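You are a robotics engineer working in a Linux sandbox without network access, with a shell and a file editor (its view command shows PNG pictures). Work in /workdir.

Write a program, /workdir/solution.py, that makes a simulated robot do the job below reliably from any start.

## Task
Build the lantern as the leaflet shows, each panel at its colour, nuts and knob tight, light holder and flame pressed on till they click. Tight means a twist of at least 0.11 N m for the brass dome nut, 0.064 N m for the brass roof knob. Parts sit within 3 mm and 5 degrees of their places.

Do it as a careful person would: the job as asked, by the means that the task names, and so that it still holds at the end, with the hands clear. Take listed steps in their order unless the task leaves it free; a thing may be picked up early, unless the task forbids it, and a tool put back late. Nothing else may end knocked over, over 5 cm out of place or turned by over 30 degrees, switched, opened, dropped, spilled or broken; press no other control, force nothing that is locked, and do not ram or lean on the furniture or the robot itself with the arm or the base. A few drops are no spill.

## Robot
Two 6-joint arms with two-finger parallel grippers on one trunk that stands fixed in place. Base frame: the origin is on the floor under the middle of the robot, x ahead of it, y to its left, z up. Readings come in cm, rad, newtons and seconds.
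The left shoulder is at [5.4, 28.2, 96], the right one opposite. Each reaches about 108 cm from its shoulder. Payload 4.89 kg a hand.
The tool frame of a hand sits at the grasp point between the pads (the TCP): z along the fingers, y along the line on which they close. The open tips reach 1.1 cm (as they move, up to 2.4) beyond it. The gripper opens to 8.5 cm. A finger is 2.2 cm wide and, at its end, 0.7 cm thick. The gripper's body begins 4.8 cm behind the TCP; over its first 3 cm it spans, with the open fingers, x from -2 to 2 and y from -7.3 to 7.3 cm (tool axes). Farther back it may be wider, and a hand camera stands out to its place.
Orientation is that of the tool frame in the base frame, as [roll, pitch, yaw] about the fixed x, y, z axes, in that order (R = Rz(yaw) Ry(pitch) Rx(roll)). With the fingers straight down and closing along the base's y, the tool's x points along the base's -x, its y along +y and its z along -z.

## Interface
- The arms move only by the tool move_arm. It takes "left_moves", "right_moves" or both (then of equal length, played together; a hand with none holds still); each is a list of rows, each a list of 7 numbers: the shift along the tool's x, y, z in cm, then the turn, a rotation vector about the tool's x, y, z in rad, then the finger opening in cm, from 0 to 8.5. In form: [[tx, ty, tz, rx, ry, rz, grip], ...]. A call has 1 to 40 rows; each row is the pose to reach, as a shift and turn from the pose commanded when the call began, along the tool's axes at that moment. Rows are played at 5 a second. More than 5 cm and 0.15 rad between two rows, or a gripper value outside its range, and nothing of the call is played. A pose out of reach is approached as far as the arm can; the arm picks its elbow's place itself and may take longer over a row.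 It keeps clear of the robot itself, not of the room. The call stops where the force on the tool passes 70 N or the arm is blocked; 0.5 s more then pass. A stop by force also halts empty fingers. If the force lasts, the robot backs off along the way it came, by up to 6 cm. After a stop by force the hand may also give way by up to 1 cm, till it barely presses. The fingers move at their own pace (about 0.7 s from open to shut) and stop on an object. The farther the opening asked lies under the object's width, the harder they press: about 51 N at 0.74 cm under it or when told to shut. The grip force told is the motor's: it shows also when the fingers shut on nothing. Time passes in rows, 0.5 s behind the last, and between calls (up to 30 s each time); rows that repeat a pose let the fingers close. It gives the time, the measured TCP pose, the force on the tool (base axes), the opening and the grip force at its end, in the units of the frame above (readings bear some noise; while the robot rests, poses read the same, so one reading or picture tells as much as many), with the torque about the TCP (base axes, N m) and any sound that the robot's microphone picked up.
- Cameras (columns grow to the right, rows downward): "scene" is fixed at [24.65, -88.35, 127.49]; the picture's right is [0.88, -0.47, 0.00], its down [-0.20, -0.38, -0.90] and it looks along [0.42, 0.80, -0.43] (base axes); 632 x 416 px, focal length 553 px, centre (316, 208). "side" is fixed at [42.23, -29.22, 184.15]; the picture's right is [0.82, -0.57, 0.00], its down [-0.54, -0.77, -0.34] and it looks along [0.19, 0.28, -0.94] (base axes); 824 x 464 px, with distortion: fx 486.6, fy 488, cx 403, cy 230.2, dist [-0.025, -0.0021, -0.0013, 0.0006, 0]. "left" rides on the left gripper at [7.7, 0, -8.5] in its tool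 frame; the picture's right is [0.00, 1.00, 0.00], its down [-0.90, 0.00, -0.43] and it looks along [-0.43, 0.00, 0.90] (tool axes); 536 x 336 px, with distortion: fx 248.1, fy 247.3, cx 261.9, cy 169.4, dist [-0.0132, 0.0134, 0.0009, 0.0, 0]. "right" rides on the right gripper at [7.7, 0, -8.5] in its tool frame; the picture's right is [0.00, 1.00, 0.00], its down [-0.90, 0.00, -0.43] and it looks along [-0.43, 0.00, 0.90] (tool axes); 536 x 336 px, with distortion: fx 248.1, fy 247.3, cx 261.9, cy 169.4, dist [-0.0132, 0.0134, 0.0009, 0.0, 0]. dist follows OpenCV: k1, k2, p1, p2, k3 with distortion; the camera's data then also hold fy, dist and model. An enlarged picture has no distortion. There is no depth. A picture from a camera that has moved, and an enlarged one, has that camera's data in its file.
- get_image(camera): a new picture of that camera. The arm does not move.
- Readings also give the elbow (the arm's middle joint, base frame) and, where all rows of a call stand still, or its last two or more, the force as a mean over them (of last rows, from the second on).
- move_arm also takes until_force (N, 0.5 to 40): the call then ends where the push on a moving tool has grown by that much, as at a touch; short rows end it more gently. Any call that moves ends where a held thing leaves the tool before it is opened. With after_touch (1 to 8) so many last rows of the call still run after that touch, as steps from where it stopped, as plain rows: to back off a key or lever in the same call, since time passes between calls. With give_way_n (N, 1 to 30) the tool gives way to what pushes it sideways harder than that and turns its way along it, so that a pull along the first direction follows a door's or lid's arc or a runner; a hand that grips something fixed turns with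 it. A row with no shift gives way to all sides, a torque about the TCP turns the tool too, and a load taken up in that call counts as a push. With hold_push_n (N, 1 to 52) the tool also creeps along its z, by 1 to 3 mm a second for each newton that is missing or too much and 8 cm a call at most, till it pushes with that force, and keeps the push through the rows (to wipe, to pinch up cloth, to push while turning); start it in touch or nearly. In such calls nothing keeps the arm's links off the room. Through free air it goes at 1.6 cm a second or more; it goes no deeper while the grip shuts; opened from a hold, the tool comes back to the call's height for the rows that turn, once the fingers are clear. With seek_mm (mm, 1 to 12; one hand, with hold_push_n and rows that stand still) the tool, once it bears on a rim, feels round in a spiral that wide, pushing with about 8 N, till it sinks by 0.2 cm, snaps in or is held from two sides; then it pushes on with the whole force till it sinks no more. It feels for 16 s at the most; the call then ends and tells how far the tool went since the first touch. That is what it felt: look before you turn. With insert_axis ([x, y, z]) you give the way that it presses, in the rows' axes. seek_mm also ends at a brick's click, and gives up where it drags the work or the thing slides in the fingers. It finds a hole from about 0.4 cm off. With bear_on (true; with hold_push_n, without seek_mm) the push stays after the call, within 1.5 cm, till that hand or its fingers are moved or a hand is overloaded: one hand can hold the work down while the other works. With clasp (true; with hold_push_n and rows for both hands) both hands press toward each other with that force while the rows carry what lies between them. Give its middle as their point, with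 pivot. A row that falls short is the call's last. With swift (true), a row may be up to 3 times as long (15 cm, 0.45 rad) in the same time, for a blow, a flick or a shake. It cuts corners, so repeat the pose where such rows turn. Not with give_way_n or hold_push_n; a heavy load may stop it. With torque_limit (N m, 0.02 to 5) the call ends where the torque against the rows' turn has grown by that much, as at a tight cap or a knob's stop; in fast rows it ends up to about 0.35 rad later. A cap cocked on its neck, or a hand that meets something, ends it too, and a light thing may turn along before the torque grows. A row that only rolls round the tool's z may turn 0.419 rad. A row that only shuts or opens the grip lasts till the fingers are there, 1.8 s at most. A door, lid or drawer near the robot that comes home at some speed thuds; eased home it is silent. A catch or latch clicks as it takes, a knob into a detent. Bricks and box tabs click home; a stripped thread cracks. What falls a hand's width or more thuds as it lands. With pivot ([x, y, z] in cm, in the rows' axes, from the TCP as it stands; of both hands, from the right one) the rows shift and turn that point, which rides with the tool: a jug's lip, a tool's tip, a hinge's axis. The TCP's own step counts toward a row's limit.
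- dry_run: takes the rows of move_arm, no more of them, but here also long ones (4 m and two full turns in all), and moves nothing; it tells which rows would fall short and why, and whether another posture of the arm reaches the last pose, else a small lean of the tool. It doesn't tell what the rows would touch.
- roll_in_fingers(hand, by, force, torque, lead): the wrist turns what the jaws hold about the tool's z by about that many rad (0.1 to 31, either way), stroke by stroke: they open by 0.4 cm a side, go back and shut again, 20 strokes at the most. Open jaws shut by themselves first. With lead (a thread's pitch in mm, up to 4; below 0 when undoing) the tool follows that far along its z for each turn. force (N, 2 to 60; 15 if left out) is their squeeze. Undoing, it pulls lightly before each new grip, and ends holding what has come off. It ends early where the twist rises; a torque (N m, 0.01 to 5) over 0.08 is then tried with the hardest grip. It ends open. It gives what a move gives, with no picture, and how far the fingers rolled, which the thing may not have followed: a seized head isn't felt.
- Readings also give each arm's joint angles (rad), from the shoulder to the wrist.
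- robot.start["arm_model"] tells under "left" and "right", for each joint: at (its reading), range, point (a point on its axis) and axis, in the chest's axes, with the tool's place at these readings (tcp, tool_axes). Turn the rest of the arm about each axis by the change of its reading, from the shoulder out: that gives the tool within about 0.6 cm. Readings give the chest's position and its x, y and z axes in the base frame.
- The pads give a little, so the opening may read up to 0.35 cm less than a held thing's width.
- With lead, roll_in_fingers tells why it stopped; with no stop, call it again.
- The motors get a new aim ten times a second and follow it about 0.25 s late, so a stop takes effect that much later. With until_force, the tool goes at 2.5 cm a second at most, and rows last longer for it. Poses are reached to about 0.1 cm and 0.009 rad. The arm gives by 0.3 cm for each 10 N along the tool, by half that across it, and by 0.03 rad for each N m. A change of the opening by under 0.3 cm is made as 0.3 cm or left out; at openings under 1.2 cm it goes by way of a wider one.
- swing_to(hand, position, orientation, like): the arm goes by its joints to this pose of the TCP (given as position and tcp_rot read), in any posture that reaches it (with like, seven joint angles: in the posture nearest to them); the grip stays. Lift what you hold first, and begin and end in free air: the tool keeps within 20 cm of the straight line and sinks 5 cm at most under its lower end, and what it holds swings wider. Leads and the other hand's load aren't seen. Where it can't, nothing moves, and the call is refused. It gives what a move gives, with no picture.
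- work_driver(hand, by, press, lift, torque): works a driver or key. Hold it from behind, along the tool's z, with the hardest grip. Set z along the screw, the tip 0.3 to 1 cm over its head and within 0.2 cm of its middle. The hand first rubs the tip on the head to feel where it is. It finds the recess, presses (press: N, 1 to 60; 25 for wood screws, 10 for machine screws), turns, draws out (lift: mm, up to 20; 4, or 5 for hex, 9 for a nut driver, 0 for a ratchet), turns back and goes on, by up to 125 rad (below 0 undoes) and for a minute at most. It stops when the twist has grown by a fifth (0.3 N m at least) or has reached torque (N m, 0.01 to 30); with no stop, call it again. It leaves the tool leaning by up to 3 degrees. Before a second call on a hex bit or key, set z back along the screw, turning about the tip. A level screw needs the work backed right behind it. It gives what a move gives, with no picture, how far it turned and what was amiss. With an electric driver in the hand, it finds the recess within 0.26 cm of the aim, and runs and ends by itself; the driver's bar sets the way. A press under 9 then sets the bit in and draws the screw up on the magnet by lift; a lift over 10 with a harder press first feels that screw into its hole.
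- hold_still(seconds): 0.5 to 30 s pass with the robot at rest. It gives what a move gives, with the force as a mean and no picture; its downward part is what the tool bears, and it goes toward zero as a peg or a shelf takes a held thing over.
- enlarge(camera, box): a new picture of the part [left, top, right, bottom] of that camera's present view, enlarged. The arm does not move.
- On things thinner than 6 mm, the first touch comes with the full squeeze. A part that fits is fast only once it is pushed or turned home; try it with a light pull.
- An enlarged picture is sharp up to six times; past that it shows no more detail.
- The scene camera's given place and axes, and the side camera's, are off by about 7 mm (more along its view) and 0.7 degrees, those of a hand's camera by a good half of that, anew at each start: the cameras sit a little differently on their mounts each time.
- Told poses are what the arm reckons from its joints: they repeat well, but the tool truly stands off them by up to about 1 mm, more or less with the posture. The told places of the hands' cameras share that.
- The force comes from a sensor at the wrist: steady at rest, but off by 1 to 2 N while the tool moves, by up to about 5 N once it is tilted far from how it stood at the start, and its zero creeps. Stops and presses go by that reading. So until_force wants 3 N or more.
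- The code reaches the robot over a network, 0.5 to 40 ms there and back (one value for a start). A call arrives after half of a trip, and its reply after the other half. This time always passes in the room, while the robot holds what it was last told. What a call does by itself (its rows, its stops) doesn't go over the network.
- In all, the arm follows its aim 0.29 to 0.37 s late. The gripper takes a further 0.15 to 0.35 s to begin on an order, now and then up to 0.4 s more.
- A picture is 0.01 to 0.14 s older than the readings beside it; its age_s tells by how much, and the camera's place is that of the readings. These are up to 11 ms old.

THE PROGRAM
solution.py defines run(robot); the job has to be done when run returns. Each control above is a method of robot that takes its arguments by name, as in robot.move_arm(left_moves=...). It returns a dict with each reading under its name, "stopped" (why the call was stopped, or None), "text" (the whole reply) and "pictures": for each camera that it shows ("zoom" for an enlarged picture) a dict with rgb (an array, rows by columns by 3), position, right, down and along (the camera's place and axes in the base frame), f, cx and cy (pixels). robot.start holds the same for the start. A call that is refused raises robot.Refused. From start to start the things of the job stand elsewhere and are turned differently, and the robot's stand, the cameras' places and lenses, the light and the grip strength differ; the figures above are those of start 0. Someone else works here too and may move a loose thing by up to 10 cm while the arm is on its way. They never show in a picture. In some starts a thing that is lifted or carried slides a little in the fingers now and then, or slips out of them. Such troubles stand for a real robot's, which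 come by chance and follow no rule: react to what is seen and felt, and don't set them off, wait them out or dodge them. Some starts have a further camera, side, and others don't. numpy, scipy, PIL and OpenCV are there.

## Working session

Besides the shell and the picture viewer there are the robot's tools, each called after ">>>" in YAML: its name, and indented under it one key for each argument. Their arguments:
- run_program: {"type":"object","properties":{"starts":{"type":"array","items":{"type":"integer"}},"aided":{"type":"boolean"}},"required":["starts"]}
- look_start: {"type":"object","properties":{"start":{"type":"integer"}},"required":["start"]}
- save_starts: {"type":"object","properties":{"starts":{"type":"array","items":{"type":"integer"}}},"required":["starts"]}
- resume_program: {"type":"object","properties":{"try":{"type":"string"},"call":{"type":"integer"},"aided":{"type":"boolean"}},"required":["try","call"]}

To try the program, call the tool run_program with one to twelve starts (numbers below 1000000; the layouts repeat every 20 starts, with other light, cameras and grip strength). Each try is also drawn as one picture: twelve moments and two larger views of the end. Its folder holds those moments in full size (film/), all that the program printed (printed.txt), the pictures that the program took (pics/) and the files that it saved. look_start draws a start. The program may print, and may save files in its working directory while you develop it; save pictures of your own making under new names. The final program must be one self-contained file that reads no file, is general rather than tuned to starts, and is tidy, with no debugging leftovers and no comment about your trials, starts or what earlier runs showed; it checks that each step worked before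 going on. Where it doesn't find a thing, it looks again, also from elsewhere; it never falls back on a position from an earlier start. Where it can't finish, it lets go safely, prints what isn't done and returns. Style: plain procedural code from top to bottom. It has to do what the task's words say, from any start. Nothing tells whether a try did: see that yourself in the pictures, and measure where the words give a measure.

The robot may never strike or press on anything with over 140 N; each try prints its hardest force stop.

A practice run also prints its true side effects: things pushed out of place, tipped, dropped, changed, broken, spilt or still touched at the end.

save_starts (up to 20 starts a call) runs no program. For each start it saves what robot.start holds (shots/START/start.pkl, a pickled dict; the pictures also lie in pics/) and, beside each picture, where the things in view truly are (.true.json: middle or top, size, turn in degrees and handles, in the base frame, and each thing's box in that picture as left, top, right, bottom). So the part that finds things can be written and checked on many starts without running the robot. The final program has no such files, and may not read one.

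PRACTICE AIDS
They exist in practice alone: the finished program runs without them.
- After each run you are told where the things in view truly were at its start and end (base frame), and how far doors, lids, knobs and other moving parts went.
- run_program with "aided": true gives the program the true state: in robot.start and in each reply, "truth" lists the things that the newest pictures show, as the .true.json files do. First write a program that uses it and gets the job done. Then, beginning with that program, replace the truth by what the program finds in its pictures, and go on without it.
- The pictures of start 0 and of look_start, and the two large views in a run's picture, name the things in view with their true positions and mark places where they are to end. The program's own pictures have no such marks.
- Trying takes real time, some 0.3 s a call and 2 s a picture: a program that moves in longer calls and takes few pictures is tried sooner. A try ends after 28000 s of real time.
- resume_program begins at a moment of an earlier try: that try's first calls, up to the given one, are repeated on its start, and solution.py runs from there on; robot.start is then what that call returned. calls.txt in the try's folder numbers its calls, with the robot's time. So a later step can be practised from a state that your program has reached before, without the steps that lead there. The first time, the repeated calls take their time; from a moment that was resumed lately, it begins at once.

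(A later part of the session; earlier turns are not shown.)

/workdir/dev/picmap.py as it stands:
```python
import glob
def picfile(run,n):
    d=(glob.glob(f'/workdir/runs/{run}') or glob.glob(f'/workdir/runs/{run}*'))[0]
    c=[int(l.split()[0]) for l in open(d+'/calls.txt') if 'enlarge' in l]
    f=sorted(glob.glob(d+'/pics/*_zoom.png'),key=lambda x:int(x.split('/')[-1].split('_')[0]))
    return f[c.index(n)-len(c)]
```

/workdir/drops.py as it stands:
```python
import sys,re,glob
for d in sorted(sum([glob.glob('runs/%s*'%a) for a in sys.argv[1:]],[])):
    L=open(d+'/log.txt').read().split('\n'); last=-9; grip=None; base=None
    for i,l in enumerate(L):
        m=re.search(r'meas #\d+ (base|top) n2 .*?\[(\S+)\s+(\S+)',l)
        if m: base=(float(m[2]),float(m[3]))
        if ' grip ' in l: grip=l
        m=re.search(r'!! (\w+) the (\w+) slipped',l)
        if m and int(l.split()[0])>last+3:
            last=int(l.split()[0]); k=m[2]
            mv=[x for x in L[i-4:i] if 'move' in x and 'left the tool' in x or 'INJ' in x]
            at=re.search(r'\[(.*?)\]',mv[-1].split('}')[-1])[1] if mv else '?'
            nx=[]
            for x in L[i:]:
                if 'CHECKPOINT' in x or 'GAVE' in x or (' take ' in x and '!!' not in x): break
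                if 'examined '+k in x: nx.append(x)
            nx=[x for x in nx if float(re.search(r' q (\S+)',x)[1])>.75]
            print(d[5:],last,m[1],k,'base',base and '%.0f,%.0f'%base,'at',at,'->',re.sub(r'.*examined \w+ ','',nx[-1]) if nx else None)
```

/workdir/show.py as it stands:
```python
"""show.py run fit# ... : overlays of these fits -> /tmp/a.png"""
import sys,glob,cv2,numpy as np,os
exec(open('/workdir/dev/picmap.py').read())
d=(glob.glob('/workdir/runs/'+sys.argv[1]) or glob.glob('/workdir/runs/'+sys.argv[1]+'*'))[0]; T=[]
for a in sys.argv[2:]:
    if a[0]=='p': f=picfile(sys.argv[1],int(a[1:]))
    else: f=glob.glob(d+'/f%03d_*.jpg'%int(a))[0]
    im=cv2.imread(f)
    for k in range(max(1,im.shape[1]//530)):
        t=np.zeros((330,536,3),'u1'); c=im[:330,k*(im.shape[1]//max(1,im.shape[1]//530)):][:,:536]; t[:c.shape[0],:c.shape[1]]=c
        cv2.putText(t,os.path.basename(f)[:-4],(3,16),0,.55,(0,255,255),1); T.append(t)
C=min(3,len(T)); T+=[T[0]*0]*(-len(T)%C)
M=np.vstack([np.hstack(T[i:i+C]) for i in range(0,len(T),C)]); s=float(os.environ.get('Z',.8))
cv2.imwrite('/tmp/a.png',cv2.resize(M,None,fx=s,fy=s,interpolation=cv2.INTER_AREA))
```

```bash
cd /workdir && sed -i "s/n2 .\*?\\\\\[(\\\\S+)\\\\s+(\\\\S+)/n2 sh \\\\S+ \\\\[\\\\s*(\\\\S+)\\\\s+(\\\\S+)/" drops.py && python3 drops.py 018 019
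```

```text
018_start1 770 hover pink base 81,-17 at  81.73  -2.57 102.95 -> q 1.53 [82.26  0.33 73.95] yaw -97.7 tilt 75.5
018_start1 923 put_panel pink base 81,-17 at 72.12 13.45 98.58 -> q 0.96 [ 76.12 -99.03  74.56] yaw -179.8 tilt 0.0
018_start1 1740 hand_over yellow base 81,-17 at 79.71  0.89 99.69 -> q 1.80 [84.3  -0.17 75.24] yaw 90.4 tilt 82.5
018_start14 1037 hover yellow base 81,-22 at  76.05 -20.97  99.27 -> q 1.49 [ 76.15 -20.92  76.99] yaw -5.8 tilt 0.0
018_start8 600 hover post base 76,-5 at  72.44   1.38 102.93 -> q 1.72 [70.13  4.51 74.17] yaw 107.3 tilt 0.0
019_start20 893 hover nut base 74,-12 at  62.44 -38.25  96.39 -> q 1.43 [ 65.36 -47.01  75.48] yaw 31.8 tilt 86.0
019_start20 1120 take nut base 74,-12 at  60.53 -21.17  77.64 -> q 1.49 [ 62.52 -24.15  74.77] yaw 65.4 tilt 82.1
019_start20 1253 take roof base 74,-12 at  80.92 -48.34  83.04 -> q 1.58 [ 81.   -48.18  74.69] yaw -1.5 tilt 0.0
019_start21 696 hand_over blue base 81,-17 at 82.31  5.33 99.6  -> q 1.54 [82.11  9.84 74.58] yaw 94.3 tilt 81.8
019_start22 688 hover frame base 76,-16 at  75.64 -36.68  93.16 -> q 1.59 [ 80.93 -36.29  75.75] yaw 4.6 tilt 0.0
019_start22 2153 take knob base 76,-16 at  73.58 -54.97  79.75 -> q 1.54 [ 76.17 -53.78  75.76] yaw -153.6 tilt 82.9
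019_start24 290 hover post base 72,-17 at  71.49  -9.71 102.76 -> q 1.80 [85.22 -1.55 75.41] yaw 111.8 tilt 90.0
019_start24 319 free_place post base 72,-17 at 82.72 -2.48 89.83 -> q 1.82 [87.16 -2.84 75.35] yaw 114.2 tilt 89.9
019_start24 356 bring post base 72,-17 at  58.44 -72.48  95.2  -> q 1.61 [ 61.64 -70.31  75.26] yaw 94.9 tilt 89.2
019_start24 1071 hover nut base 72,-17 at  61.24 -49.67  91.15 -> q 1.62 [ 68.1  -53.66  75.32] yaw -173.5 tilt 87.0
019_start26 1614 back_off nut base 80,-13 at  67.92 -43.89  96.13 -> q 1.42 [ 68.01 -43.73  74.67] yaw -3.9 tilt 10.5
019_start26 1725 hover nut base 80,-13 at  69.79 -33.93  92.63 -> q 1.44 [ 67.82 -34.55  75.38] yaw 42.2 tilt 84.4
019_start27 62 bring holder base 80,-16 at  79.89 -15.53  87.87 -> None
019_start27 1128 free_place nut base 80,-15 at  78.01 -25.04  91.22 -> q 1.44 [ 77.18 -25.74  74.89] yaw 37.1 tilt 86.3
019_start27 1644 bring nut base 80,-15 at  70.74 -68.55  80.02 -> q 1.54 [ 79.69 -66.3   74.82] yaw 100.4 tilt 85.8
019_start27 2272 bring knob base 80,-15 at  66.31 -62.82  82.81 -> q 1.50 [ 66.45 -73.48  75.43] yaw 146.3 tilt 94.5
019_start28 206 check_hold flame base 76,-5 at ? -> q 1.67 [ 67.34 -50.18  74.42] yaw -54.1 tilt 82.2
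019_start31 891 hover blue base 72,-9 at  70.28   1.47 103.27 -> q 1.25 [ 50.14 -93.78  79.78] yaw 179.8 tilt 89.6
019_start31 1195 hover nut base 72,-9 at  57.07 -31.78  93.34 -> q 1.60 [ 56.17 -30.77  75.53] yaw -75.4 tilt 88.7
019_start31 1229 free_place nut base 72,-9 at  57.81 -31.14  89.83 -> q 1.57 [ 55.03 -31.02  75.33] yaw -104.0 tilt 87.7
019_start31 1381 free_place nut base 72,-9 at  64.21 -33.61  96.74 -> q 1.62 [ 67.4  -31.89  75.35] yaw -124.7 tilt 87.1
019_start31 1544 hover nut base 72,-9 at  63.65 -33.19  96.05 -> q 1.46 [ 63.16 -35.81  74.78] yaw -2.6 tilt 11.7
```

```bash
cd /workdir && python3 lg.py 019_start31 850 925 | grep -v "meas.*n[23] sh 0.[0-3]" | cut -c1-200 | head -50; grep -E "^ (88[5-9]|89[0-3]) " runs/019_start31/res.txt | cut -c1-170; sed -n 888,915p runs/019_start31/calls.txt | grep enl
```

```text
 851 1550.7 -> press -0.08
 851 1550.7 CHECKPOINT yellow
 851 1550.7 put_panel blue
 859 1560.8 meas #292 post n2 sh 0.70 [76.71 -3.63 75.85] yaw -89.8 tilt 0.1 TRUE [76.7, -3.6] z75.8 y-180.0 t0
 859 1560.8 meas #293 post n2 sh 0.46 [76.93 -13.51 75.83] yaw 178.8 tilt 0.1 TRUE [77.0, -13.5] z75.8 y88.0 t0
 859 1560.8 locate blue
 862 1566.4 detect blue z74.3 0.76(78,33) 0.42(78,30)
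 866 1573.8 meas #294 blue n2 sh 0.82 [78.16 33.16 74.71] yaw 179.4 tilt 0.8 TRUE [78.0, 33.3] z74.6 y-90.0 t0 ag 0.41
 866 1573.8 meas #295 blue n2 sh 0.82 [78.16 33.16 74.71] yaw 179.4 tilt 0.8 TRUE [78.0, 33.3] z74.6 y-90.0 t0 ag 0.41
 866 1573.8 meas #297 blue n2 sh 0.45 [78.73 39.92 79.08] yaw 6.8 tilt 98.7 TRUE [78.0, 33.3] z74.6 y-90.0 t0 ag 0.38
 866 1573.8 examined blue q 1.33 [78.09 33.21 74.71] yaw 179.4 tilt 0.0
 866 1573.8 take blue
 866 1573.8 grip left [78.13 37.26 81.39] z [-0.01 -0.87 -0.5] x [0.01 0.5 -0.87] w 0.3 1.7
 870 1583.3 meas #298 blue n1 sh 0.78 [78.08 33.22 74.67] yaw 179.1 tilt 0.2 TRUE [78.0, 33.3] z74.6 y-90.0 t0
 870 1583.3 meas #299 blue n4 sh 0.78 [78.16 33.2 74.67] yaw 179.3 tilt 0.6 TRUE [78.0, 33.3] z74.6 y-90.0 t0
 872 1589.8 move l {u3.0} [78.14 37.24 81.34] F [0.8 -4. 2.7] w 1.65 | 
 874 1593.5 move l {u25.0} [78.13 37.22 84.34] F [0.8 -4. 1.5] w 0.26 | 
 874 1593.5 hand_over left
 874 1593.5 meeting [67.46 5.8 96.02] takes [0. 0. -1.] gives [0.43 -0.75 -0.5] tips [0. 0. 7.91] views 1
 883 1612.2 meas #300 blue n2 sh 0.99 [66.98 6.34 85.41] yaw -150.3 tilt 4.2 TRUE [67.2, 6.0] z85.1 y-60.0 t4
 883 1612.2 meas #301 blue n2 sh 1.00 [66.98 6.34 85.4] yaw -150.3 tilt 4.2 TRUE [67.2, 6.0] z85.1 y-60.0 t4
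 883 1612.2 meas #302 blue n2 sh 0.99 [66.98 6.33 85.4] yaw -150.3 tilt 4.1 TRUE [67.2, 6.0] z85.1 y-60.0 t4
 883 1612.2 meas #303 blue n2 sh 0.55 [68.22 6.44 82.04] yaw -150.9 tilt 5.7 TRUE [67.2, 6.0] z85.1 y-60.0 t4
 885 1617.8 move r {u4.0} [67.51 5.71 95.67] F [0.3 0.5 0.2] w 2.41 | 
 891 1630.0 move r {} [70.28 1.47 103.27] F [-0.6 0.1 -0.5] w 0.0 | heard: thud s7 (right hand): the held thing left the tool; the commanded pose is now the measured one
 891 1630.0 !! hover the blue slipped out of the fingers
 891 1630.0 !! put_panel the blue slipped out of the fingers
 891 1630.0 back_off
 892 1631.7 move r {} [70.28 1.45 103.27] F [-0.7 0. -0.7] w 1.19 | heard: thud
 901 1645.2 meas #304 base n2 sh 0.87 [71.84 -8.72 74.01] yaw 1.4 tilt 0.1 TRUE [71.9, -8.7] z74.0 y-89.0 t0
 901 1645.2 -> find_lantern 0.04
 901 1645.2 put_panel blue
 908 1652.8 meas #305 post n2 sh 0.70 [76.71 -3.64 75.83] yaw -89.6 tilt 0.0 TRUE [76.7, -3.6] z75.8 y-180.0 t0
 908 1652.8 meas #306 post n2 sh 0.46 [76.93 -13.55 75.81] yaw 179.0 tilt 0.1 TRUE [77.0, -13.5] z75.8 y88.0 t0
 908 1652.8 locate blue
 919 1676.6 examined blue q 0.00 [70.13 1.67 92.96] yaw -104.8 tilt 0.0
 885 r n19 move [-0.22  0.33 -5.49] err mm [ 1.2  -0.06  0.25] rot mrad [-1. -2.  0.] F [0.3 0.5 0.2] w 2.41 0N {'until_force': 4.0}
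 886 r n3  move [0. 0. 0.] err mm [ 0.7  -0.06  0.45] rot mrad [1. 7. 3.] F [-1.2 -0.6 -0.2] w 0.26 35N 
 887 l n3  move [0. 0. 0.] err mm [-1.51  1.55  1.12] rot mrad [-1.  6. -3.] F [ 2.1 -3.7  1.8] w 2.28 0N 
 888 l n4  move [-4.34  7.52  4.97] err mm [-0.62  1.19  1.25] rot mrad [-3.  5. -3.] F [ 1.7 -3.9  1.8] w 2.28 0N 
 889 l n16 move [-9.11 21.2  10.61] err mm [1.  2.4 1.1] rot mrad [-4.  3. -4.] F [ 0.5 -0.8 -0.6] w 2.28 0N 
 890 r n5  move [0.   0.   7.64] err mm [ 0.8   0.24 -0.01] rot mrad [1. 7. 1.] F [-0.3  0.  -0.5] w 0.26 35N 
 892 r n3  move [0. 0. 0.] err mm [ 0.  -0.2  0. ] rot mrad [0. 0. 0.] F [-0.7  0.  -0.7] w 1.19 0N 
 893 r n2  move [0. 0. 0.] err mm [ 0.  -0.2  0. ] rot mrad [0. 0. 0.] F [-0.5  0.2 -0.6] w 1.19 0N 
898 1639.0 s enlarge
901 1645.2 s enlarge
903 1646.6 s enlarge
904 1646.7 s enlarge
907 1652.8 s enlarge
908 1652.9 s enlarge
910 1656.7 s enlarge
912 1660.8 s enlarge
915 1667.8 s enlarge
```

```bash
cd /workdir && python3 lg.py 019_start21 696 835 | grep -v "meas.*sh 0.[0-3]" | grep -v "post n2\|put_panel" | cut -c1-190 | head -60; grep -E "^ (76[0-9]|77[0-9]) " runs/019_start21/res.txt | cut -c1-150
```

```text
 696 1203.1 move l {} [82.31 5.33 99.6] F [0.7 0.9 -0.7] w 0.0 | heard: thud s10 (left hand): the held thing left the tool; the commanded pose is now the measured one
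 696 1203.1 !! hand_over the blue slipped out of the fingers
 696 1203.1 back_off
 706 1221.1 meas #257 base n2 sh 0.88 [80.65 -17.15 74.] yaw -10.0 tilt 0.0 TRUE [80.7, -17.1] z74.0 y-100.0 t0
 706 1221.1 -> find_lantern 0.11
 713 1228.4 locate blue
 716 1235.3 detect blue z74.3 0.38(80,12)t90
 718 1245.3 detect blue z74.3 0.78(79,14)t72 0.72(76,15)t90 0.70(78,11)t18 0.65(75,17)t90 0.38(77,8)
 723 1259.5 meas #262 blue n2 sh 0.72 [82.1 9.86 74.37] yaw 93.1 tilt 81.0 TRUE [77.8, 13.9] z74.6 y-130.0 t82 ag 0.80
 723 1259.5 meas #263 blue n2 sh 0.73 [72.61 18.22 76.4] yaw 94.3 tilt 98.2 TRUE [77.8, 13.9] z74.6 y-130.0 t82 ag 0.81
 723 1259.5 examined blue q 1.54 [82.11 9.84 74.58] yaw 94.3 tilt 81.8
 723 1259.5 take blue
 723 1259.5 grip left [76.98 12.96 76.34] z [0.21 0.23 -0.95] x [-0.74 0.68 0.] w 8.6 8.5
 727 1267.2 meas #264 blue n1 sh 0.62 [82.1 9.82 74.42] yaw 94.5 tilt 82.0 TRUE [77.8, 13.9] z74.6 y-130.0 t82
 727 1267.2 meas #265 blue n4 sh 0.65 [82.11 9.83 74.43] yaw 95.1 tilt 82.0 TRUE [77.8, 13.9] z74.6 y-130.0 t82
 729 1270.8 move l {u3.0} [76.83 12.78 77.09] F [0. 0.2 1.8] w 8.53 | s11 TOUCH
 729 1270.8 !! take something is in the way of the fingers at the blue
 729 1270.8 back_off
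 739 1289.6 meas #266 base n2 sh 0.82 [80.64 -17.14 74.03] yaw -10.0 tilt 0.0 TRUE [80.7, -17.1] z74.0 y-100.0 t0
 739 1289.6 -> find_lantern 0.02
 746 1297.0 locate blue
 749 1303.0 detect blue z74.3 0.79(77,14)t72 0.59(74,17) 0.29(72,15)t90 0.27(76,19)t90
 753 1320.6 meas #270 blue n2 sh 0.40 [73.78 11.7 74.46] yaw -131.4 tilt 5.6 TRUE [77.9, 13.9] z74.6 y-130.0 t82 ag 0.38
 753 1320.6 meas #271 blue n2 sh 0.72 [82.14 9.92 74.77] yaw 137.3 tilt 80.9 TRUE [77.9, 13.9] z74.6 y-130.0 t82 ag 0.82
 753 1320.6 meas #272 blue n2 sh 0.73 [72.71 18.21 76.64] yaw 130.8 tilt 98.1 TRUE [77.9, 13.9] z74.6 y-130.0 t82 ag 0.83
 753 1320.6 examined blue q 1.56 [82.21 9.82 74.85] yaw 130.8 tilt 81.9
 753 1320.6 take blue
 753 1320.6 grip left [77.11 12.96 76.22] z [0.19 0.21 -0.96] x [0.75 -0.66 0.] w 8.6 8.5
 757 1330.7 meas #273 blue n1 sh 0.78 [82.1 9.85 74.84] yaw 131.1 tilt 81.8 TRUE [77.9, 13.9] z74.6 y-130.0 t82
 757 1330.7 meas #274 blue n4 sh 0.75 [82.1 9.85 74.84] yaw 131.8 tilt 81.7 TRUE [77.9, 13.9] z74.6 y-130.0 t82
 763 1338.9 move l {u3.0} [76.84 12.8 76.97] F [-0.1 -0.3 1.6] w 8.53 | s14 TOUCH
 764 1339.9 straddle left blue
 766 1349.1 move l {'hold_push_n': np.float64(7.6)} [78.64 14.66 77.25] F [0. -3. 9.1] w 8.67 | 
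 768 1352.5 move l {u25.0} [78.59 14.75 79.86] F [-0.4 -0.4 1.1] w 8.23 | 
 768 1352.5 hand_over left
 768 1352.5 meeting [81.67 -3.91 95.83] takes [0. 0.3 -0.96] gives [0.01 -0.91 -0.43] tips [0. 0. 7.91] views 1
 785 1402.3 !! hand_over the blue panel is not in the left hand as it should be
 785 1402.3 back_off
 798 1427.0 hand_over left
 798 1427.0 meeting [83.47 -4.24 96.88] takes [0. 0.3 -0.96] gives [0.01 -0.91 -0.43] tips [0. 1.8 9.01] views 1
 807 1447.9 meas #300 blue n2 sh 0.50 [81.99 -1.95 83.63] yaw -90.5 tilt 15.1 TRUE [79.0, 14.3] z74.6 y-131.0 t82
 809 1454.0 move r {u4.0} [83.44 -5.11 96.32] F [1.2 0.3 1.6] w 2.39 | 
 812 1460.1 !! hand_over the fingers did not close on the blue
 812 1460.1 back_off
 823 1478.2 hand_over left
 823 1478.2 meeting [80.11 -6.44 95.66] takes [0. 0.56 -0.83] gives [0.5 -0.77 -0.39] tips [0. -1.8 9.01] views 1
 834 1503.1 !! hand_over the blue panel is not in the left hand as it should be
 834 1503.1 back_off
 760 l n2  move [-0.07 -0.    0.  ] err mm [-0.14 -0.56 -0.16] rot mrad [-0.  0. -2.] F [-0.1 -0.5  1.9] w 8.53 0N 
 761 l n2  move [0.06 0.05 0.  ] err mm [-0.12  0.18  0.04] rot mrad [-1.  1. -2.] F [-0.1  0.   1.6] w 8.53 0N 
 762 l n2  move [-0.   -0.07  0.  ] err mm [-0.    0.03  0.04] rot mrad [ 1. -0. -2.] F [ 0.  -0.3  1. ] w 8.53 0N 
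 763 l n18 move [ 0.67  0.76 -3.43] err mm [-2.55 -2.57 11.65] rot mrad [-1.  1. -2.] F [-0.1 -0.3  1.6] w 8.53 0N {'until_force': 3.0}
 764 l n2  move [0.  0.  0.1] err mm [-0.15  0.12  0.26] rot mrad [ 1. -0. -2.] F [-0.2 -0.4  1.3] w 8.53 0N 
 765 l n6  move [0.53 0.6  0.  ] err mm [-0.26 -0.17  0.06] rot mrad [-1.  1. -2.] F [-0.4 -0.3  1.6] w 8.53 0N 
 766 l n34 move [ 1.18  1.33 -1.16] err mm [ 0.65 -0.65 13.39] rot mrad [ 7. -8.  2.] F [ 0.  -3.   9.1] w 8.67 4N {'hold_push_n': np.float64(7.6)}
 767 l n3  move [0. 0. 0.] err mm [-0.3 -0.4  0.9] rot mrad [11. -7.  2.] F [-2.5 -2.8 10.7] w 8.48 8N 
 768 l n7  move [0. 0. 3.] err mm [-0.5  0.9 -3.9] rot mrad [-1. -2. -0.] F [-0.4 -0.4  1.1] w 8.23 0N {'until_force': 25.0}
 769 l n9  move [ 0.    0.   19.83] err mm [-0.6   0.6  -4.28] rot mrad [ 0. -0. -0.] F [ 0.2 -0.1  1.3] w 8.23 0N 
 770 l n26 move [  2.15 -11.12   0.3 ] err mm [-0.17 -0.23  0.49] rot mrad [ 4. -2. -2.] F [-0.2  0.1  0.4] w 8.23 0N 
 771 l n12 move [ 0.91 -4.7   0.13] err mm [-0.16  0.31 -0.38] rot mrad [ 3.  1. -2.] F [-0.5  0.   0. ] w 8.23 0N 
 772 l n5  move [ 0.    0.   -7.78] err mm [ 0.54  0.11 -0.26] rot mrad [ 3.  1. -2.] F [-0.5 -0.2 -0.2] w 8.23 0N 
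 773 r n23 move [27.39 18.35 -4.94] err mm [-0.34  0.97  0.88] rot mrad [ 1. -2.  2.] F [0.5 0.8 2.1] w 2.44 0N 
 774 r n3  move [ 2.38  1.6  -0.43] err mm [-0.26  1.61  1.18] rot mrad [ 1. -7.  5.] F [0.3 0.5 1.5] w 2.44 0N 
 775 r n20 move [ 0.01  9.71 -0.05] err mm [-0.32 -0.56 -0.18] rot mrad [-3. -7.  1.] F [ 0.5 -0.1  1.5] w 2.44 0N 
 776 r n20 move [ 0.01  9.71 -0.05] err mm [-0.33 -0.53  0.44] rot mrad [-3. -4.  2.] F [ 0.5 -0.5  1.6] w 2.44 0N 
 777 r n6  move [ 0.    2.43 -0.01] err mm [-1.06 -0.59  0.28] rot mrad [-0. -4.  3.] F [ 0.3 -0.1  1.4] w 2.44 0N 
 778 r n13 move [0. 0. 0.] err mm [-0.66 -0.09 -0.12] rot mrad [-2. -2.  4.] F [-0.3  0.8  1.7] w 2.44 0N 
```

```bash
cd /workdir && python3 lg.py 019_start28 195 320 | grep -v "meas.*\(nut\|knob\)" | grep -v "put_flame$" | cut -c1-170 | awk 'NR<=48'
```

```text
 195 339.7 move r {u3.0} [72.22 -53.49 76.68] F [-0.1 -0.8 1.4] w 2.73 | 
 197 343.6 move r {u4.0} [72.24 -53.5 79.71] F [0.1 -0.1 0.7] w 1.33 | 
 197 343.6 set_down right
 198 343.6 hold #74 r flame fits 4 sh 0.53 d [-0. 0.02 -0.] rot [-0. -0. -0.]
 198 343.6 free_place right
 201 348.6 -> free_place [67.84 -51.2 74.72] yaw 144.0 tilt 11.4
 201 348.6 bring right 0
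 204 353.9 hold #78 r flame fits 4 sh 0.50 d [-0. 0. 0.] rot [-0. -0. 0.]
 206 357.2 !! check_hold the flame slipped out of the fingers
 206 357.2 !! bring the flame slipped out of the fingers
 206 357.2 !! set_down the flame slipped out of the fingers
 206 357.2 !! put_flame the flame slipped out of the fingers
 206 357.2 back_off
 217 374.7 meas #79 base n2 sh 0.81 [75.8 -5.12 74.01] yaw -3.3 tilt 0.0 TRUE [75.8, -5.1] z74.0 y-93.0 t0
 217 374.7 -> find_lantern 0.02
 222 382.0 meas #80 light n2 sh 0.66 [75.79 -5.15 76.31] yaw -3.3 tilt 0.1 TRUE [75.8, -5.1] z76.3 y-9.0 t0
 222 382.0 -> is_there 0.0
 222 382.0 locate flame
 224 385.3 detect flame z74.3 0.69(68,-51)
 228 392.8 meas #81 flame n2 sh 0.21 [67.69 -50.72 74.16] yaw 0.1 tilt 0.6 ag 0.61
 228 392.8 meas #82 flame n2 sh 0.89 [67.34 -50.18 74.42] yaw -54.1 tilt 82.2 ag 0.78
 228 392.8 meas #83 flame n2 sh 0.37 [67.56 -50.56 74.66] yaw 2.2 tilt 28.9 ag 0.71
 228 392.8 examined flame q 1.67 [67.34 -50.18 74.42] yaw -54.1 tilt 82.2
 228 392.8 take flame
 228 392.8 grip right [68.12 -51.14 76.48] z [-0.12 0.14 -0.98] x [0.62 -0.76 -0.18] w 1.28 2.6799999999999997
 231 399.3 meas #87 flame n1 sh 0.71 [67.26 -50.18 74.52] yaw -50.4 tilt 82.3 
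 231 399.3 meas #88 flame n4 sh 0.73 [67.29 -50.2 74.56] yaw -50.4 tilt 82.4 
 233 402.3 move r {u3.0} [68.14 -51.15 76.6] F [0. -0.2 -0.1] w 2.67 | 
 235 406.0 move r {u4.0} [68.13 -51.16 79.64] F [-0.3 -0.1 -0.2] w 1.33 | 
 235 406.0 set_down right
 236 406.0 hold #92 r flame fits 4 sh 0.58 d [-0. -0. -0.01] rot [-0. -0. -0.]
 236 406.0 free_place right
 239 412.8 -> free_place [67.84 -51.2 74.72] yaw 144.0 tilt 11.4
 239 412.8 bring right 0
 242 418.0 hold #96 r flame fits 4 sh 0.56 d [0.01 0.01 -0.] rot [-0. 0. -0.]
 245 421.4 hold #100 r flame fits 4 sh 0.60 d [0. 0. -0.] rot [0. 0. -0.]
 246 422.5 -> bring [69.05 -52.09 76.58] yaw 144.0 tilt 120.0
 247 426.0 move r {u3.0} [68.99 -52.17 76.16] F [0.4 0.2 1.1] w 1.33 | s15 TOUCH
 249 428.9 locate flame
 252 433.6 detect flame z74.3 0.39(68,-51)
 257 444.3 detect flame z74.3 0.47(68,-51)
 262 454.6 meas #101 flame n2 sh 0.94 [68.28 -51.59 74.01] yaw 1.1 tilt 0.8 ag 0.43
 262 454.6 meas #102 flame n2 sh 0.97 [68.28 -51.6 74.] yaw 1.5 tilt 1.1 ag 0.44
 262 454.6 examined flame q 1.47 [68.29 -51.58 74.01] yaw 1.1 tilt 0.0
 262 454.6 take flame
 262 454.6 grip right [68.29 -51.58 76.7] z [0. 0. -1.] x [-0.72 0.69 0.] w 1.28 2.6799999999999997
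 265 458.8 meas #103 flame n1 sh 0.94 [68.27 -51.58 74.] yaw 1.1 tilt 0.0 
 265 458.8 meas #104 flame n4 sh 0.88 [68.28 -51.58 73.99] yaw 1.0 tilt 0.1 
```

```bash
cd /workdir && python3 lg.py 019_start26 185 210 "hold|grip|exam|move" | cut -c1-150;  python3 lg.py 019_start26 425 600 "hold|grip|exam|move|!!|post n2.*z7[5-9]" | cut -c1-150 | head -40
```

```text
 188 330.6 examined flame q 1.27 [66.29 -58.78 74.06] yaw -1.5 tilt 0.0
 188 330.6 grip right [66.29 -58.78 76.75] z [0. 0. -1.] x [-0.85 0.52 0.] w 1.28 2.6799999999999997
 194 339.1 move r {u3.0} [66.25 -58.85 76.69] F [0. 0.6 0.8] w 2.72 | 
 196 343.2 move r {u4.0} [66.28 -58.84 79.67] F [-0.6 0.3 0.2] w 1.32 | 
 197 343.2 !! check_hold the flame does not sit in the fingers as it should
 197 343.2 hold #98 r flame fits 10 sh 0.15 d [0. -0. -0.] rot [0. 0. 0.]
 206 359.1 !! check_hold the flame does not sit in the fingers as it should
 206 359.1 hold #109 r flame fits 10 sh 0.22 d [0. -0. -0.] rot [0. 0. 0.]
 432 730.7 examined post q 1.78 [77.84 11.61 74.68] yaw 2.1 tilt 0.0
 432 730.7 grip right [77.84 11.61 84.84] z [0. 0. -1.] x [-1. -0.04 0.] w 2.2 3.6
 438 746.2 move r {u3.0} [77.86 11.39 84.75] F [-0.2 1.4 -0.3] w 3.64 | 
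 440 750.1 move r {u25.0} [77.87 11.43 87.72] F [-0.6 0.4 -1.8] w 2.21 | 
 441 750.1 hold #215 r post fits 6 sh 0.44 d [-0.01 -0.01 2.99] rot [0. -0. -0.]
 443 755.2 seems_unmoved
 444 755.2 -> seems_unmoved 1.0
 446 756.4 !! check_hold the post does not sit in the fingers as it should
 446 756.4 hold #231 r post fits 15 sh 0.25 d [-0. 0. 0.] rot [0. 0. 0.]
 446 756.4 !! bring the post does not sit in the fingers as it should
 446 756.4 !! hover the post does not sit in the fingers as it should
 446 756.4 !! put_post the post does not sit in the fingers as it should
 455 769.1 hold #238 r post fits 6 sh 0.61 d [0. -0.02 -0.] rot [0. -0. -0.]
 457 774.1 seems_unmoved
 458 774.1 -> seems_unmoved 1.0
 460 775.3 !! check_hold the post does not sit in the fingers as it should
 460 775.3 hold #254 r post fits 15 sh 0.23 d [-0. 0. -0.] rot [0. 0. 0.]
 460 775.3 !! bring the post does not sit in the fingers as it should
 460 775.3 !! hover the post does not sit in the fingers as it should
 460 775.3 !! put_post the post does not sit in the fingers as it should
 469 788.1 hold #261 r post fits 6 sh 0.68 d [-0. -0.01 0.] rot [0. 0. -0.]
 471 793.0 seems_unmoved
 472 793.0 -> seems_unmoved 1.0
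 474 794.2 hold #268 r post fits 6 sh 0.38 d [-0. -0.02 0.] rot [0. 0. -0.]
 477 796.6 hold #274 r post fits 6 sh 0.44 d [-0. -0.01 0.] rot [-0. 0. -0.]
 479 800.3 move r {u4.0} [74.52 -7.57 103.26] F [0.5 0.7 -1.1] w 2.21 | 
 483 806.9 move r {u3.0} [74.48 -7.61 102.] F [-0.2 0.5 -0.9] w 2.21 | 
 484 812.8 move r {u8.0} [74.47 -7.63 90.48] F [0. 0.8 -0.2] w 2.21 | 
 486 816.4 move r {u5.0} [74.48 -7.69 89.55] F [-0.3 1.5 0.] w 2.21 | s10 TOUCH
 488 818.9 move r {u5.0} [74.49 -7.7 89.55] F [-0.3 0.8 -0.3] w 2.21 | s4 TOUCH
 490 821.4 move r {u5.0} [74.51 -7.72 89.56] F [-2.6 2.8 -1.3] w 2.21 | s4 TOUCH
 492 824.5 move r {u5.0} [74.54 -7.8 89.07] F [-0.3 2.3 0.3] w 2.21 | s7 TOUCH
 499 836.5 meas #275 post n2 sh 0.47 [74.55 -7.81 75.83] yaw 1.2 tilt 0.2 TRUE [74.4, -7.7] z75.8 y-90.0 t0
 512 860.3 examined post q 1.71 [68.92 11.52 74.63] yaw 90.5 tilt 0.0
 512 860.3 grip right [68.92 11.52 84.79] z [0. 0. -1.] x [-1. -0.01 0.] w 2.2 3.6
 516 869.1 move r {u3.0} [68.95 11.52 84.71] F [1.1 1.4 -0.3] w 3.64 | 
 518 873.1 move r {u25.0} [68.93 11.51 87.68] F [0.5 0.6 -1.8] w 2.21 | 
 519 873.1 hold #288 r post fits 6 sh 0.41 d [0.01 -0.01 3.02] rot [0. -0. -0.]
 521 879.0 seems_unmoved
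 522 879.0 -> seems_unmoved 1.0
```

```bash
cd /workdir && python3 lg.py 019_start28 266 320 | grep -v "meas.*\(nut\|knob\)" | grep -v "put_flame$\|base n" | cut -c1-170 | head -32; Z=.6 python3 show.py 019_start26 98 109 215 231 238 254; cp /tmp/a.png /tmp/b.png
```

```text
 267 462.3 move r {u3.0} [68.36 -51.58 76.65] F [0.4 0.1 -0.1] w 2.73 | 
 269 466.0 move r {u4.0} [68.32 -51.55 79.65] F [1. 0.2 0.2] w 1.28 | 
 270 466.0 hold #108 r flame fits 4 sh 0.82 d [0. 0.02 -0.08] rot [-0. -0. 0.]
 273 473.3 -> seems_unmoved 1.0
 273 473.3 bring right
 275 474.5 hold #113 r flame fits 4 sh 0.69 d [-0. 0.02 1.03] rot [0. 0. 0.]
 279 478.5 hold #117 r flame fits 4 sh 0.72 d [0. 0.01 0.01] rot [0. -0. -0.]
 280 479.6 -> bring [75.85 -5.19 83.38] yaw 176.8 tilt 179.7
 281 482.1 move r {u4.0} [75.83 -5.21 83.35] F [0.9 0.6 0.] w 1.33 | 
 281 482.1 -> hover [75.85 -5.19 83.38] yaw 176.8 tilt 179.7
 283 485.8 move r {u10.0} [75.79 -5.23 82.58] F [-0.4 0.8 1.8] w 1.33 | 
 284 487.0 move r {u4.0} [75.8 -5.23 82.58] F [-0.3 0.5 1.4] w 1.33 | s4 TOUCH
 292 500.8 move r {u5.0} [75.84 -5.16 82.57] F [0.1 -0.7 -0.1] w 0.72 | 
 294 503.5 -> press -0.59
 294 503.5 !! put_flame the flame does not click home
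 294 503.5 back_off
 303 517.7 -> find_lantern 0.02
 308 525.0 meas #119 light n2 sh 0.71 [75.78 -5.16 76.37] yaw -3.2 tilt 0.0 TRUE [75.8, -5.1] z76.3 y-9.0 t0
 313 532.3 meas #120 flame n2 sh 0.06 [76.12 -4.99 78.9] yaw -3.3 tilt 0.0 
 313 532.3 -> is_there 0.0
 313 532.3 locate flame
 315 535.4 detect flame z74.3 0.87(73,-5)t95
 315 535.4 detect flame z75.8 0.82(72,-5)t95
 315 535.4 detect flame z78.2 0.75(72,-5)
 315 535.4 detect flame z88.8 0.29(71,-6)
 319 542.2 meas #121 flame n2 sh 0.30 [72.07 -4.23 75.68] yaw 2.6 tilt 1.0 ag 0.65
 319 542.2 meas #122 flame n2 sh 0.80 [71.88 -3.78 76.64] yaw -87.2 tilt 89.3 ag 0.77
 319 542.2 meas #123 flame n2 sh 0.40 [72.24 -4.2 75.64] yaw -0.4 tilt 10.2 ag 0.67
 319 542.2 examined flame q 1.57 [71.88 -3.78 76.64] yaw -87.2 tilt 89.3
 319 542.2 take flame
 319 542.2 !! take the flame lies where no hand can take it
 319 542.2 !! put_flame the flame lies where no hand can take it
```

View /tmp/b.png

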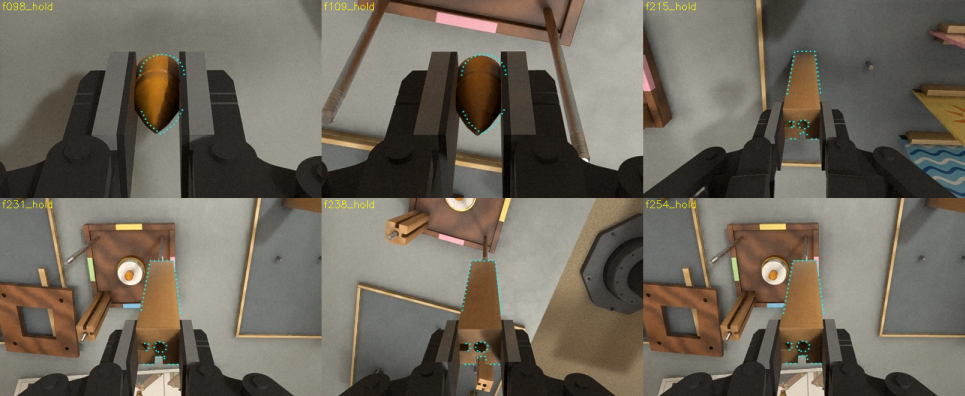

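```bash
cd /workdir && Z=.6 python3 show.py 019_start28 108 113 117 120 122; grep -E "^ (27[0-9]|28[0-9]|29[0-4]) " runs/019_start28/res.txt | cut -c1-150; grep -h "  fit #[0-9]* \(base\|post\)" runs/019*/log.txt | cut -c12-120
```

```text
 271 r n8  move [ 0.    0.   15.61] err mm [-0.09 -0.52 -0.45] rot mrad [0. 3. 3.] F [ 0.1 -0.1 -0.5] w 1.28 48N 
 272 r n20 move [ 7.51 46.34  0.  ] err mm [-0.86 -0.42 -0.35] rot mrad [-2. -0.  4.] F [ 0.9  0.  -0.5] w 1.33 48N 
 274 r n2  move [ 0.  0. -0.] err mm [-0.86 -0.42 -0.52] rot mrad [-2. -0.  4.] F [ 0.5 -0.1 -0.5] w 1.33 49N 
 276 r n2  move [0.   0.   1.03] err mm [-0.46 -0.52 -0.38] rot mrad [-2. -0.  4.] F [-0.2  0.6 -0.1] w 1.33 49N 
 277 r n2  move [-0.   -0.02  0.  ] err mm [-0.56 -0.34 -0.48] rot mrad [-2. -0.  4.] F [-0.4  0.5  0. ] w 1.33 49N 
 278 r n6  move [  0.     0.   -10.44] err mm [-0.66 -0.64 -0.35] rot mrad [-2. -0.  4.] F [ 0.   0.5 -0.1] w 1.33 48N 
 280 r n2  move [ 0.   -0.01  0.01] err mm [-0.56 -0.57 -0.22] rot mrad [-2. -0.  4.] F [-0.1  0.4  0. ] w 1.33 48N 
 281 r n9  move [ 0.   0.  -2.5] err mm [-0.16 -0.17 -0.32] rot mrad [-2. -0.  4.] F [0.9 0.6 0. ] w 1.33 48N {'until_force': 4.0}
 282 r n4  move [0. 0. 0.] err mm [-0.26 -0.17 -0.32] rot mrad [-2. -0.  4.] F [0.7 0.6 0.1] w 1.33 48N 
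 283 r n8  move [ 0.    0.   -0.85] err mm [-0.56 -0.37  0.48] rot mrad [-2. -0.  4.] F [-0.4  0.8  1.8] w 1.33 49N {'until_force': 10.0}
 284 r n5  move [ 0.   0.  -0.7] err mm [-0.46 -0.37  7.48] rot mrad [-2. -0.  4.] F [-0.3  0.5  1.4] w 1.33 49N {'until_force': 4.0}
 285 r n3  move [0. 0. 0.] err mm [-0.46 -0.37  0.  ] rot mrad [-2. -0.  4.] F [-0.1  0.4  0. ] w 2.55 0N 
 286 r n4  move [ 0.    0.   10.79] err mm [-0.16 -0.47  0.04] rot mrad [-2. -0.  4.] F [ 0.3  0.4 -0.2] w 2.55 0N 
 287 r n2  move [-0.05  0.04  0.  ] err mm [-0.33 -0.31 -0.06] rot mrad [-1.  4.  5.] F [ 0.7  0.3 -0.7] w 0.72 0N 
 288 r n3  move [ 0.    0.   -6.21] err mm [-0.33 -0.31 -0.06] rot mrad [-1.  4.  5.] F [0.6 0.1 0.5] w 0.72 0N 
 289 r n2  move [0.03 0.03 0.  ] err mm [-0.66 -0.61 -0.06] rot mrad [-1.  4.  5.] F [0.4 0.1 0.3] w 0.72 0N 
 290 r n2  move [0.03 0.03 0.  ] err mm [-0.39 -0.22 -0.06] rot mrad [-1.  4.  5.] F [ 0.5  0.4 -0.4] w 0.72 0N 
 291 r n2  move [-0.03 -0.04  0.  ] err mm [-0.42 -0.32 -0.16] rot mrad [-1.  4.  5.] F [ 0.5 -0.1 -0.3] w 0.72 0N 
 292 r n23 move [ 0.   0.  -4.6] err mm [ 0.08 -0.32  0.14] rot mrad [-1.  4.  5.] F [ 0.1 -0.7 -0.1] w 0.72 0N {'until_force': 5.0}
 293 r n3  move [0. 0. 0.] err mm [0. 0. 0.] rot mrad [-1.  4.  5.] F [ 0.3 -0.4 -0.2] w 1.59 0N 
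 294 r n2  move [0. 0. 2.] err mm [-0.5 -1.  -0.3] rot mrad [-1.  4.  5.] F [ 0.4  0.1 -0.4] w 1.59 0N 
   fit #1 base n6 sh 0.82 [0.16, 0.01, -0.25, -0.01, 0.01, 0.0, -0.05, 0.41, -0.24, -0.05]
   fit #2 post n6 sh 0.76 [0.21, -0.2, -0.08, -0.01, -0.0, 0.0, -0.23, 0.34, 0.0, -0.16]
   fit #1 base n6 sh 0.83 [-0.31, -0.03, -0.56, 0.0, 0.0, 0.0, -0.02, -0.25, -0.27, 0.0]
   fit #2 post n6 sh 0.77 [0.08, -0.33, -0.41, -0.0, 0.0, -0.0, -0.3, 0.2, 0.0, -0.02]
   fit #1 base n6 sh 0.82 [0.03, -0.2, -0.1, 0.01, -0.0, -0.0, -0.54, -0.04, -0.11, 0.04]
   fit #2 post n6 sh 0.79 [0.17, -0.41, -0.49, -0.01, -0.01, -0.01, -0.52, 0.19, -0.0, -0.1]
   fit #1 base n6 sh 0.81 [-0.02, 0.1, -0.35, -0.01, -0.0, -0.0, 0.48, -0.07, -0.37, -0.09]
   fit #2 post n6 sh 0.75 [0.5, 0.27, 0.04, 0.0, -0.01, -0.0, 0.37, 0.17, 0.0, -0.09]
   fit #1 base n6 sh 0.86 [-0.3, -0.07, -1.07, 0.0, -0.01, -0.0, -0.15, -0.47, -0.26, -0.05]
   fit #2 post n6 sh 0.77 [0.03, -0.11, -0.46, -0.01, 0.0, 0.01, -0.0, 0.12, -0.0, 0.03]
   fit #1 base n6 sh 0.85 [-0.06, 0.35, 0.1, -0.01, -0.0, -0.0, 0.63, 0.23, -0.29, 0.08]
   fit #2 post n6 sh 0.74 [0.01, -0.09, -0.27, -0.01, 0.0, -0.0, -0.19, 0.15, -0.0, 0.01]
   fit #1 base n6 sh 0.85 [0.15, 0.46, -0.57, -0.01, -0.0, -0.0, 0.38, 0.42, -0.29, 0.01]
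   fit #2 post n6 sh 0.78 [-0.32, -0.03, 0.33, -0.0, -0.0, 0.0, -0.12, -0.18, 0.0, -0.01]
   fit #1 base n6 sh 0.79 [-0.16, 0.05, -0.21, -0.0, -0.0, -0.0, 0.23, -0.26, -0.22, 0.08]
   fit #2 post n6 sh 0.80 [0.07, -0.22, -0.73, 0.0, 0.01, -0.0, -0.17, 0.34, -0.0, -0.03]
   fit #1 base n6 sh 0.82 [0.06, -0.24, -0.43, 0.0, -0.0, -0.0, -0.19, -0.23, -0.25, -0.0]
   fit #2 post n6 sh 0.67 [-0.03, 0.06, -0.17, -0.0, 0.0, 0.0, 0.1, -0.09, -0.0, 0.0]
   fit #1 base n6 sh 0.83 [0.14, 0.45, 0.45, -0.0, -0.0, -0.01, 0.63, 0.52, -0.31, 0.01]
   fit #2 post n6 sh 0.73 [-0.14, -0.27, -0.53, -0.01, 0.0, 0.01, -0.12, -0.1, -0.0, 0.01]
   fit #1 base n6 sh 0.82 [0.06, 0.18, -0.8, 0.01, 0.0, 0.0, -0.27, -0.09, -0.21, -0.02]
   fit #2 post n6 sh 0.79 [0.32, 0.02, -0.68, 0.0, -0.0, 0.0, 0.05, 0.22, -0.0, 0.03]
   fit #1 base n6 sh 0.84 [0.14, -0.54, -0.37, 0.01, 0.0, 0.0, -0.94, -0.05, -0.27, 0.02]
   fit #2 post n6 sh 0.77 [-0.38, -0.33, -0.82, -0.01, -0.0, -0.0, -0.6, -0.25, -0.0, -0.01]
```

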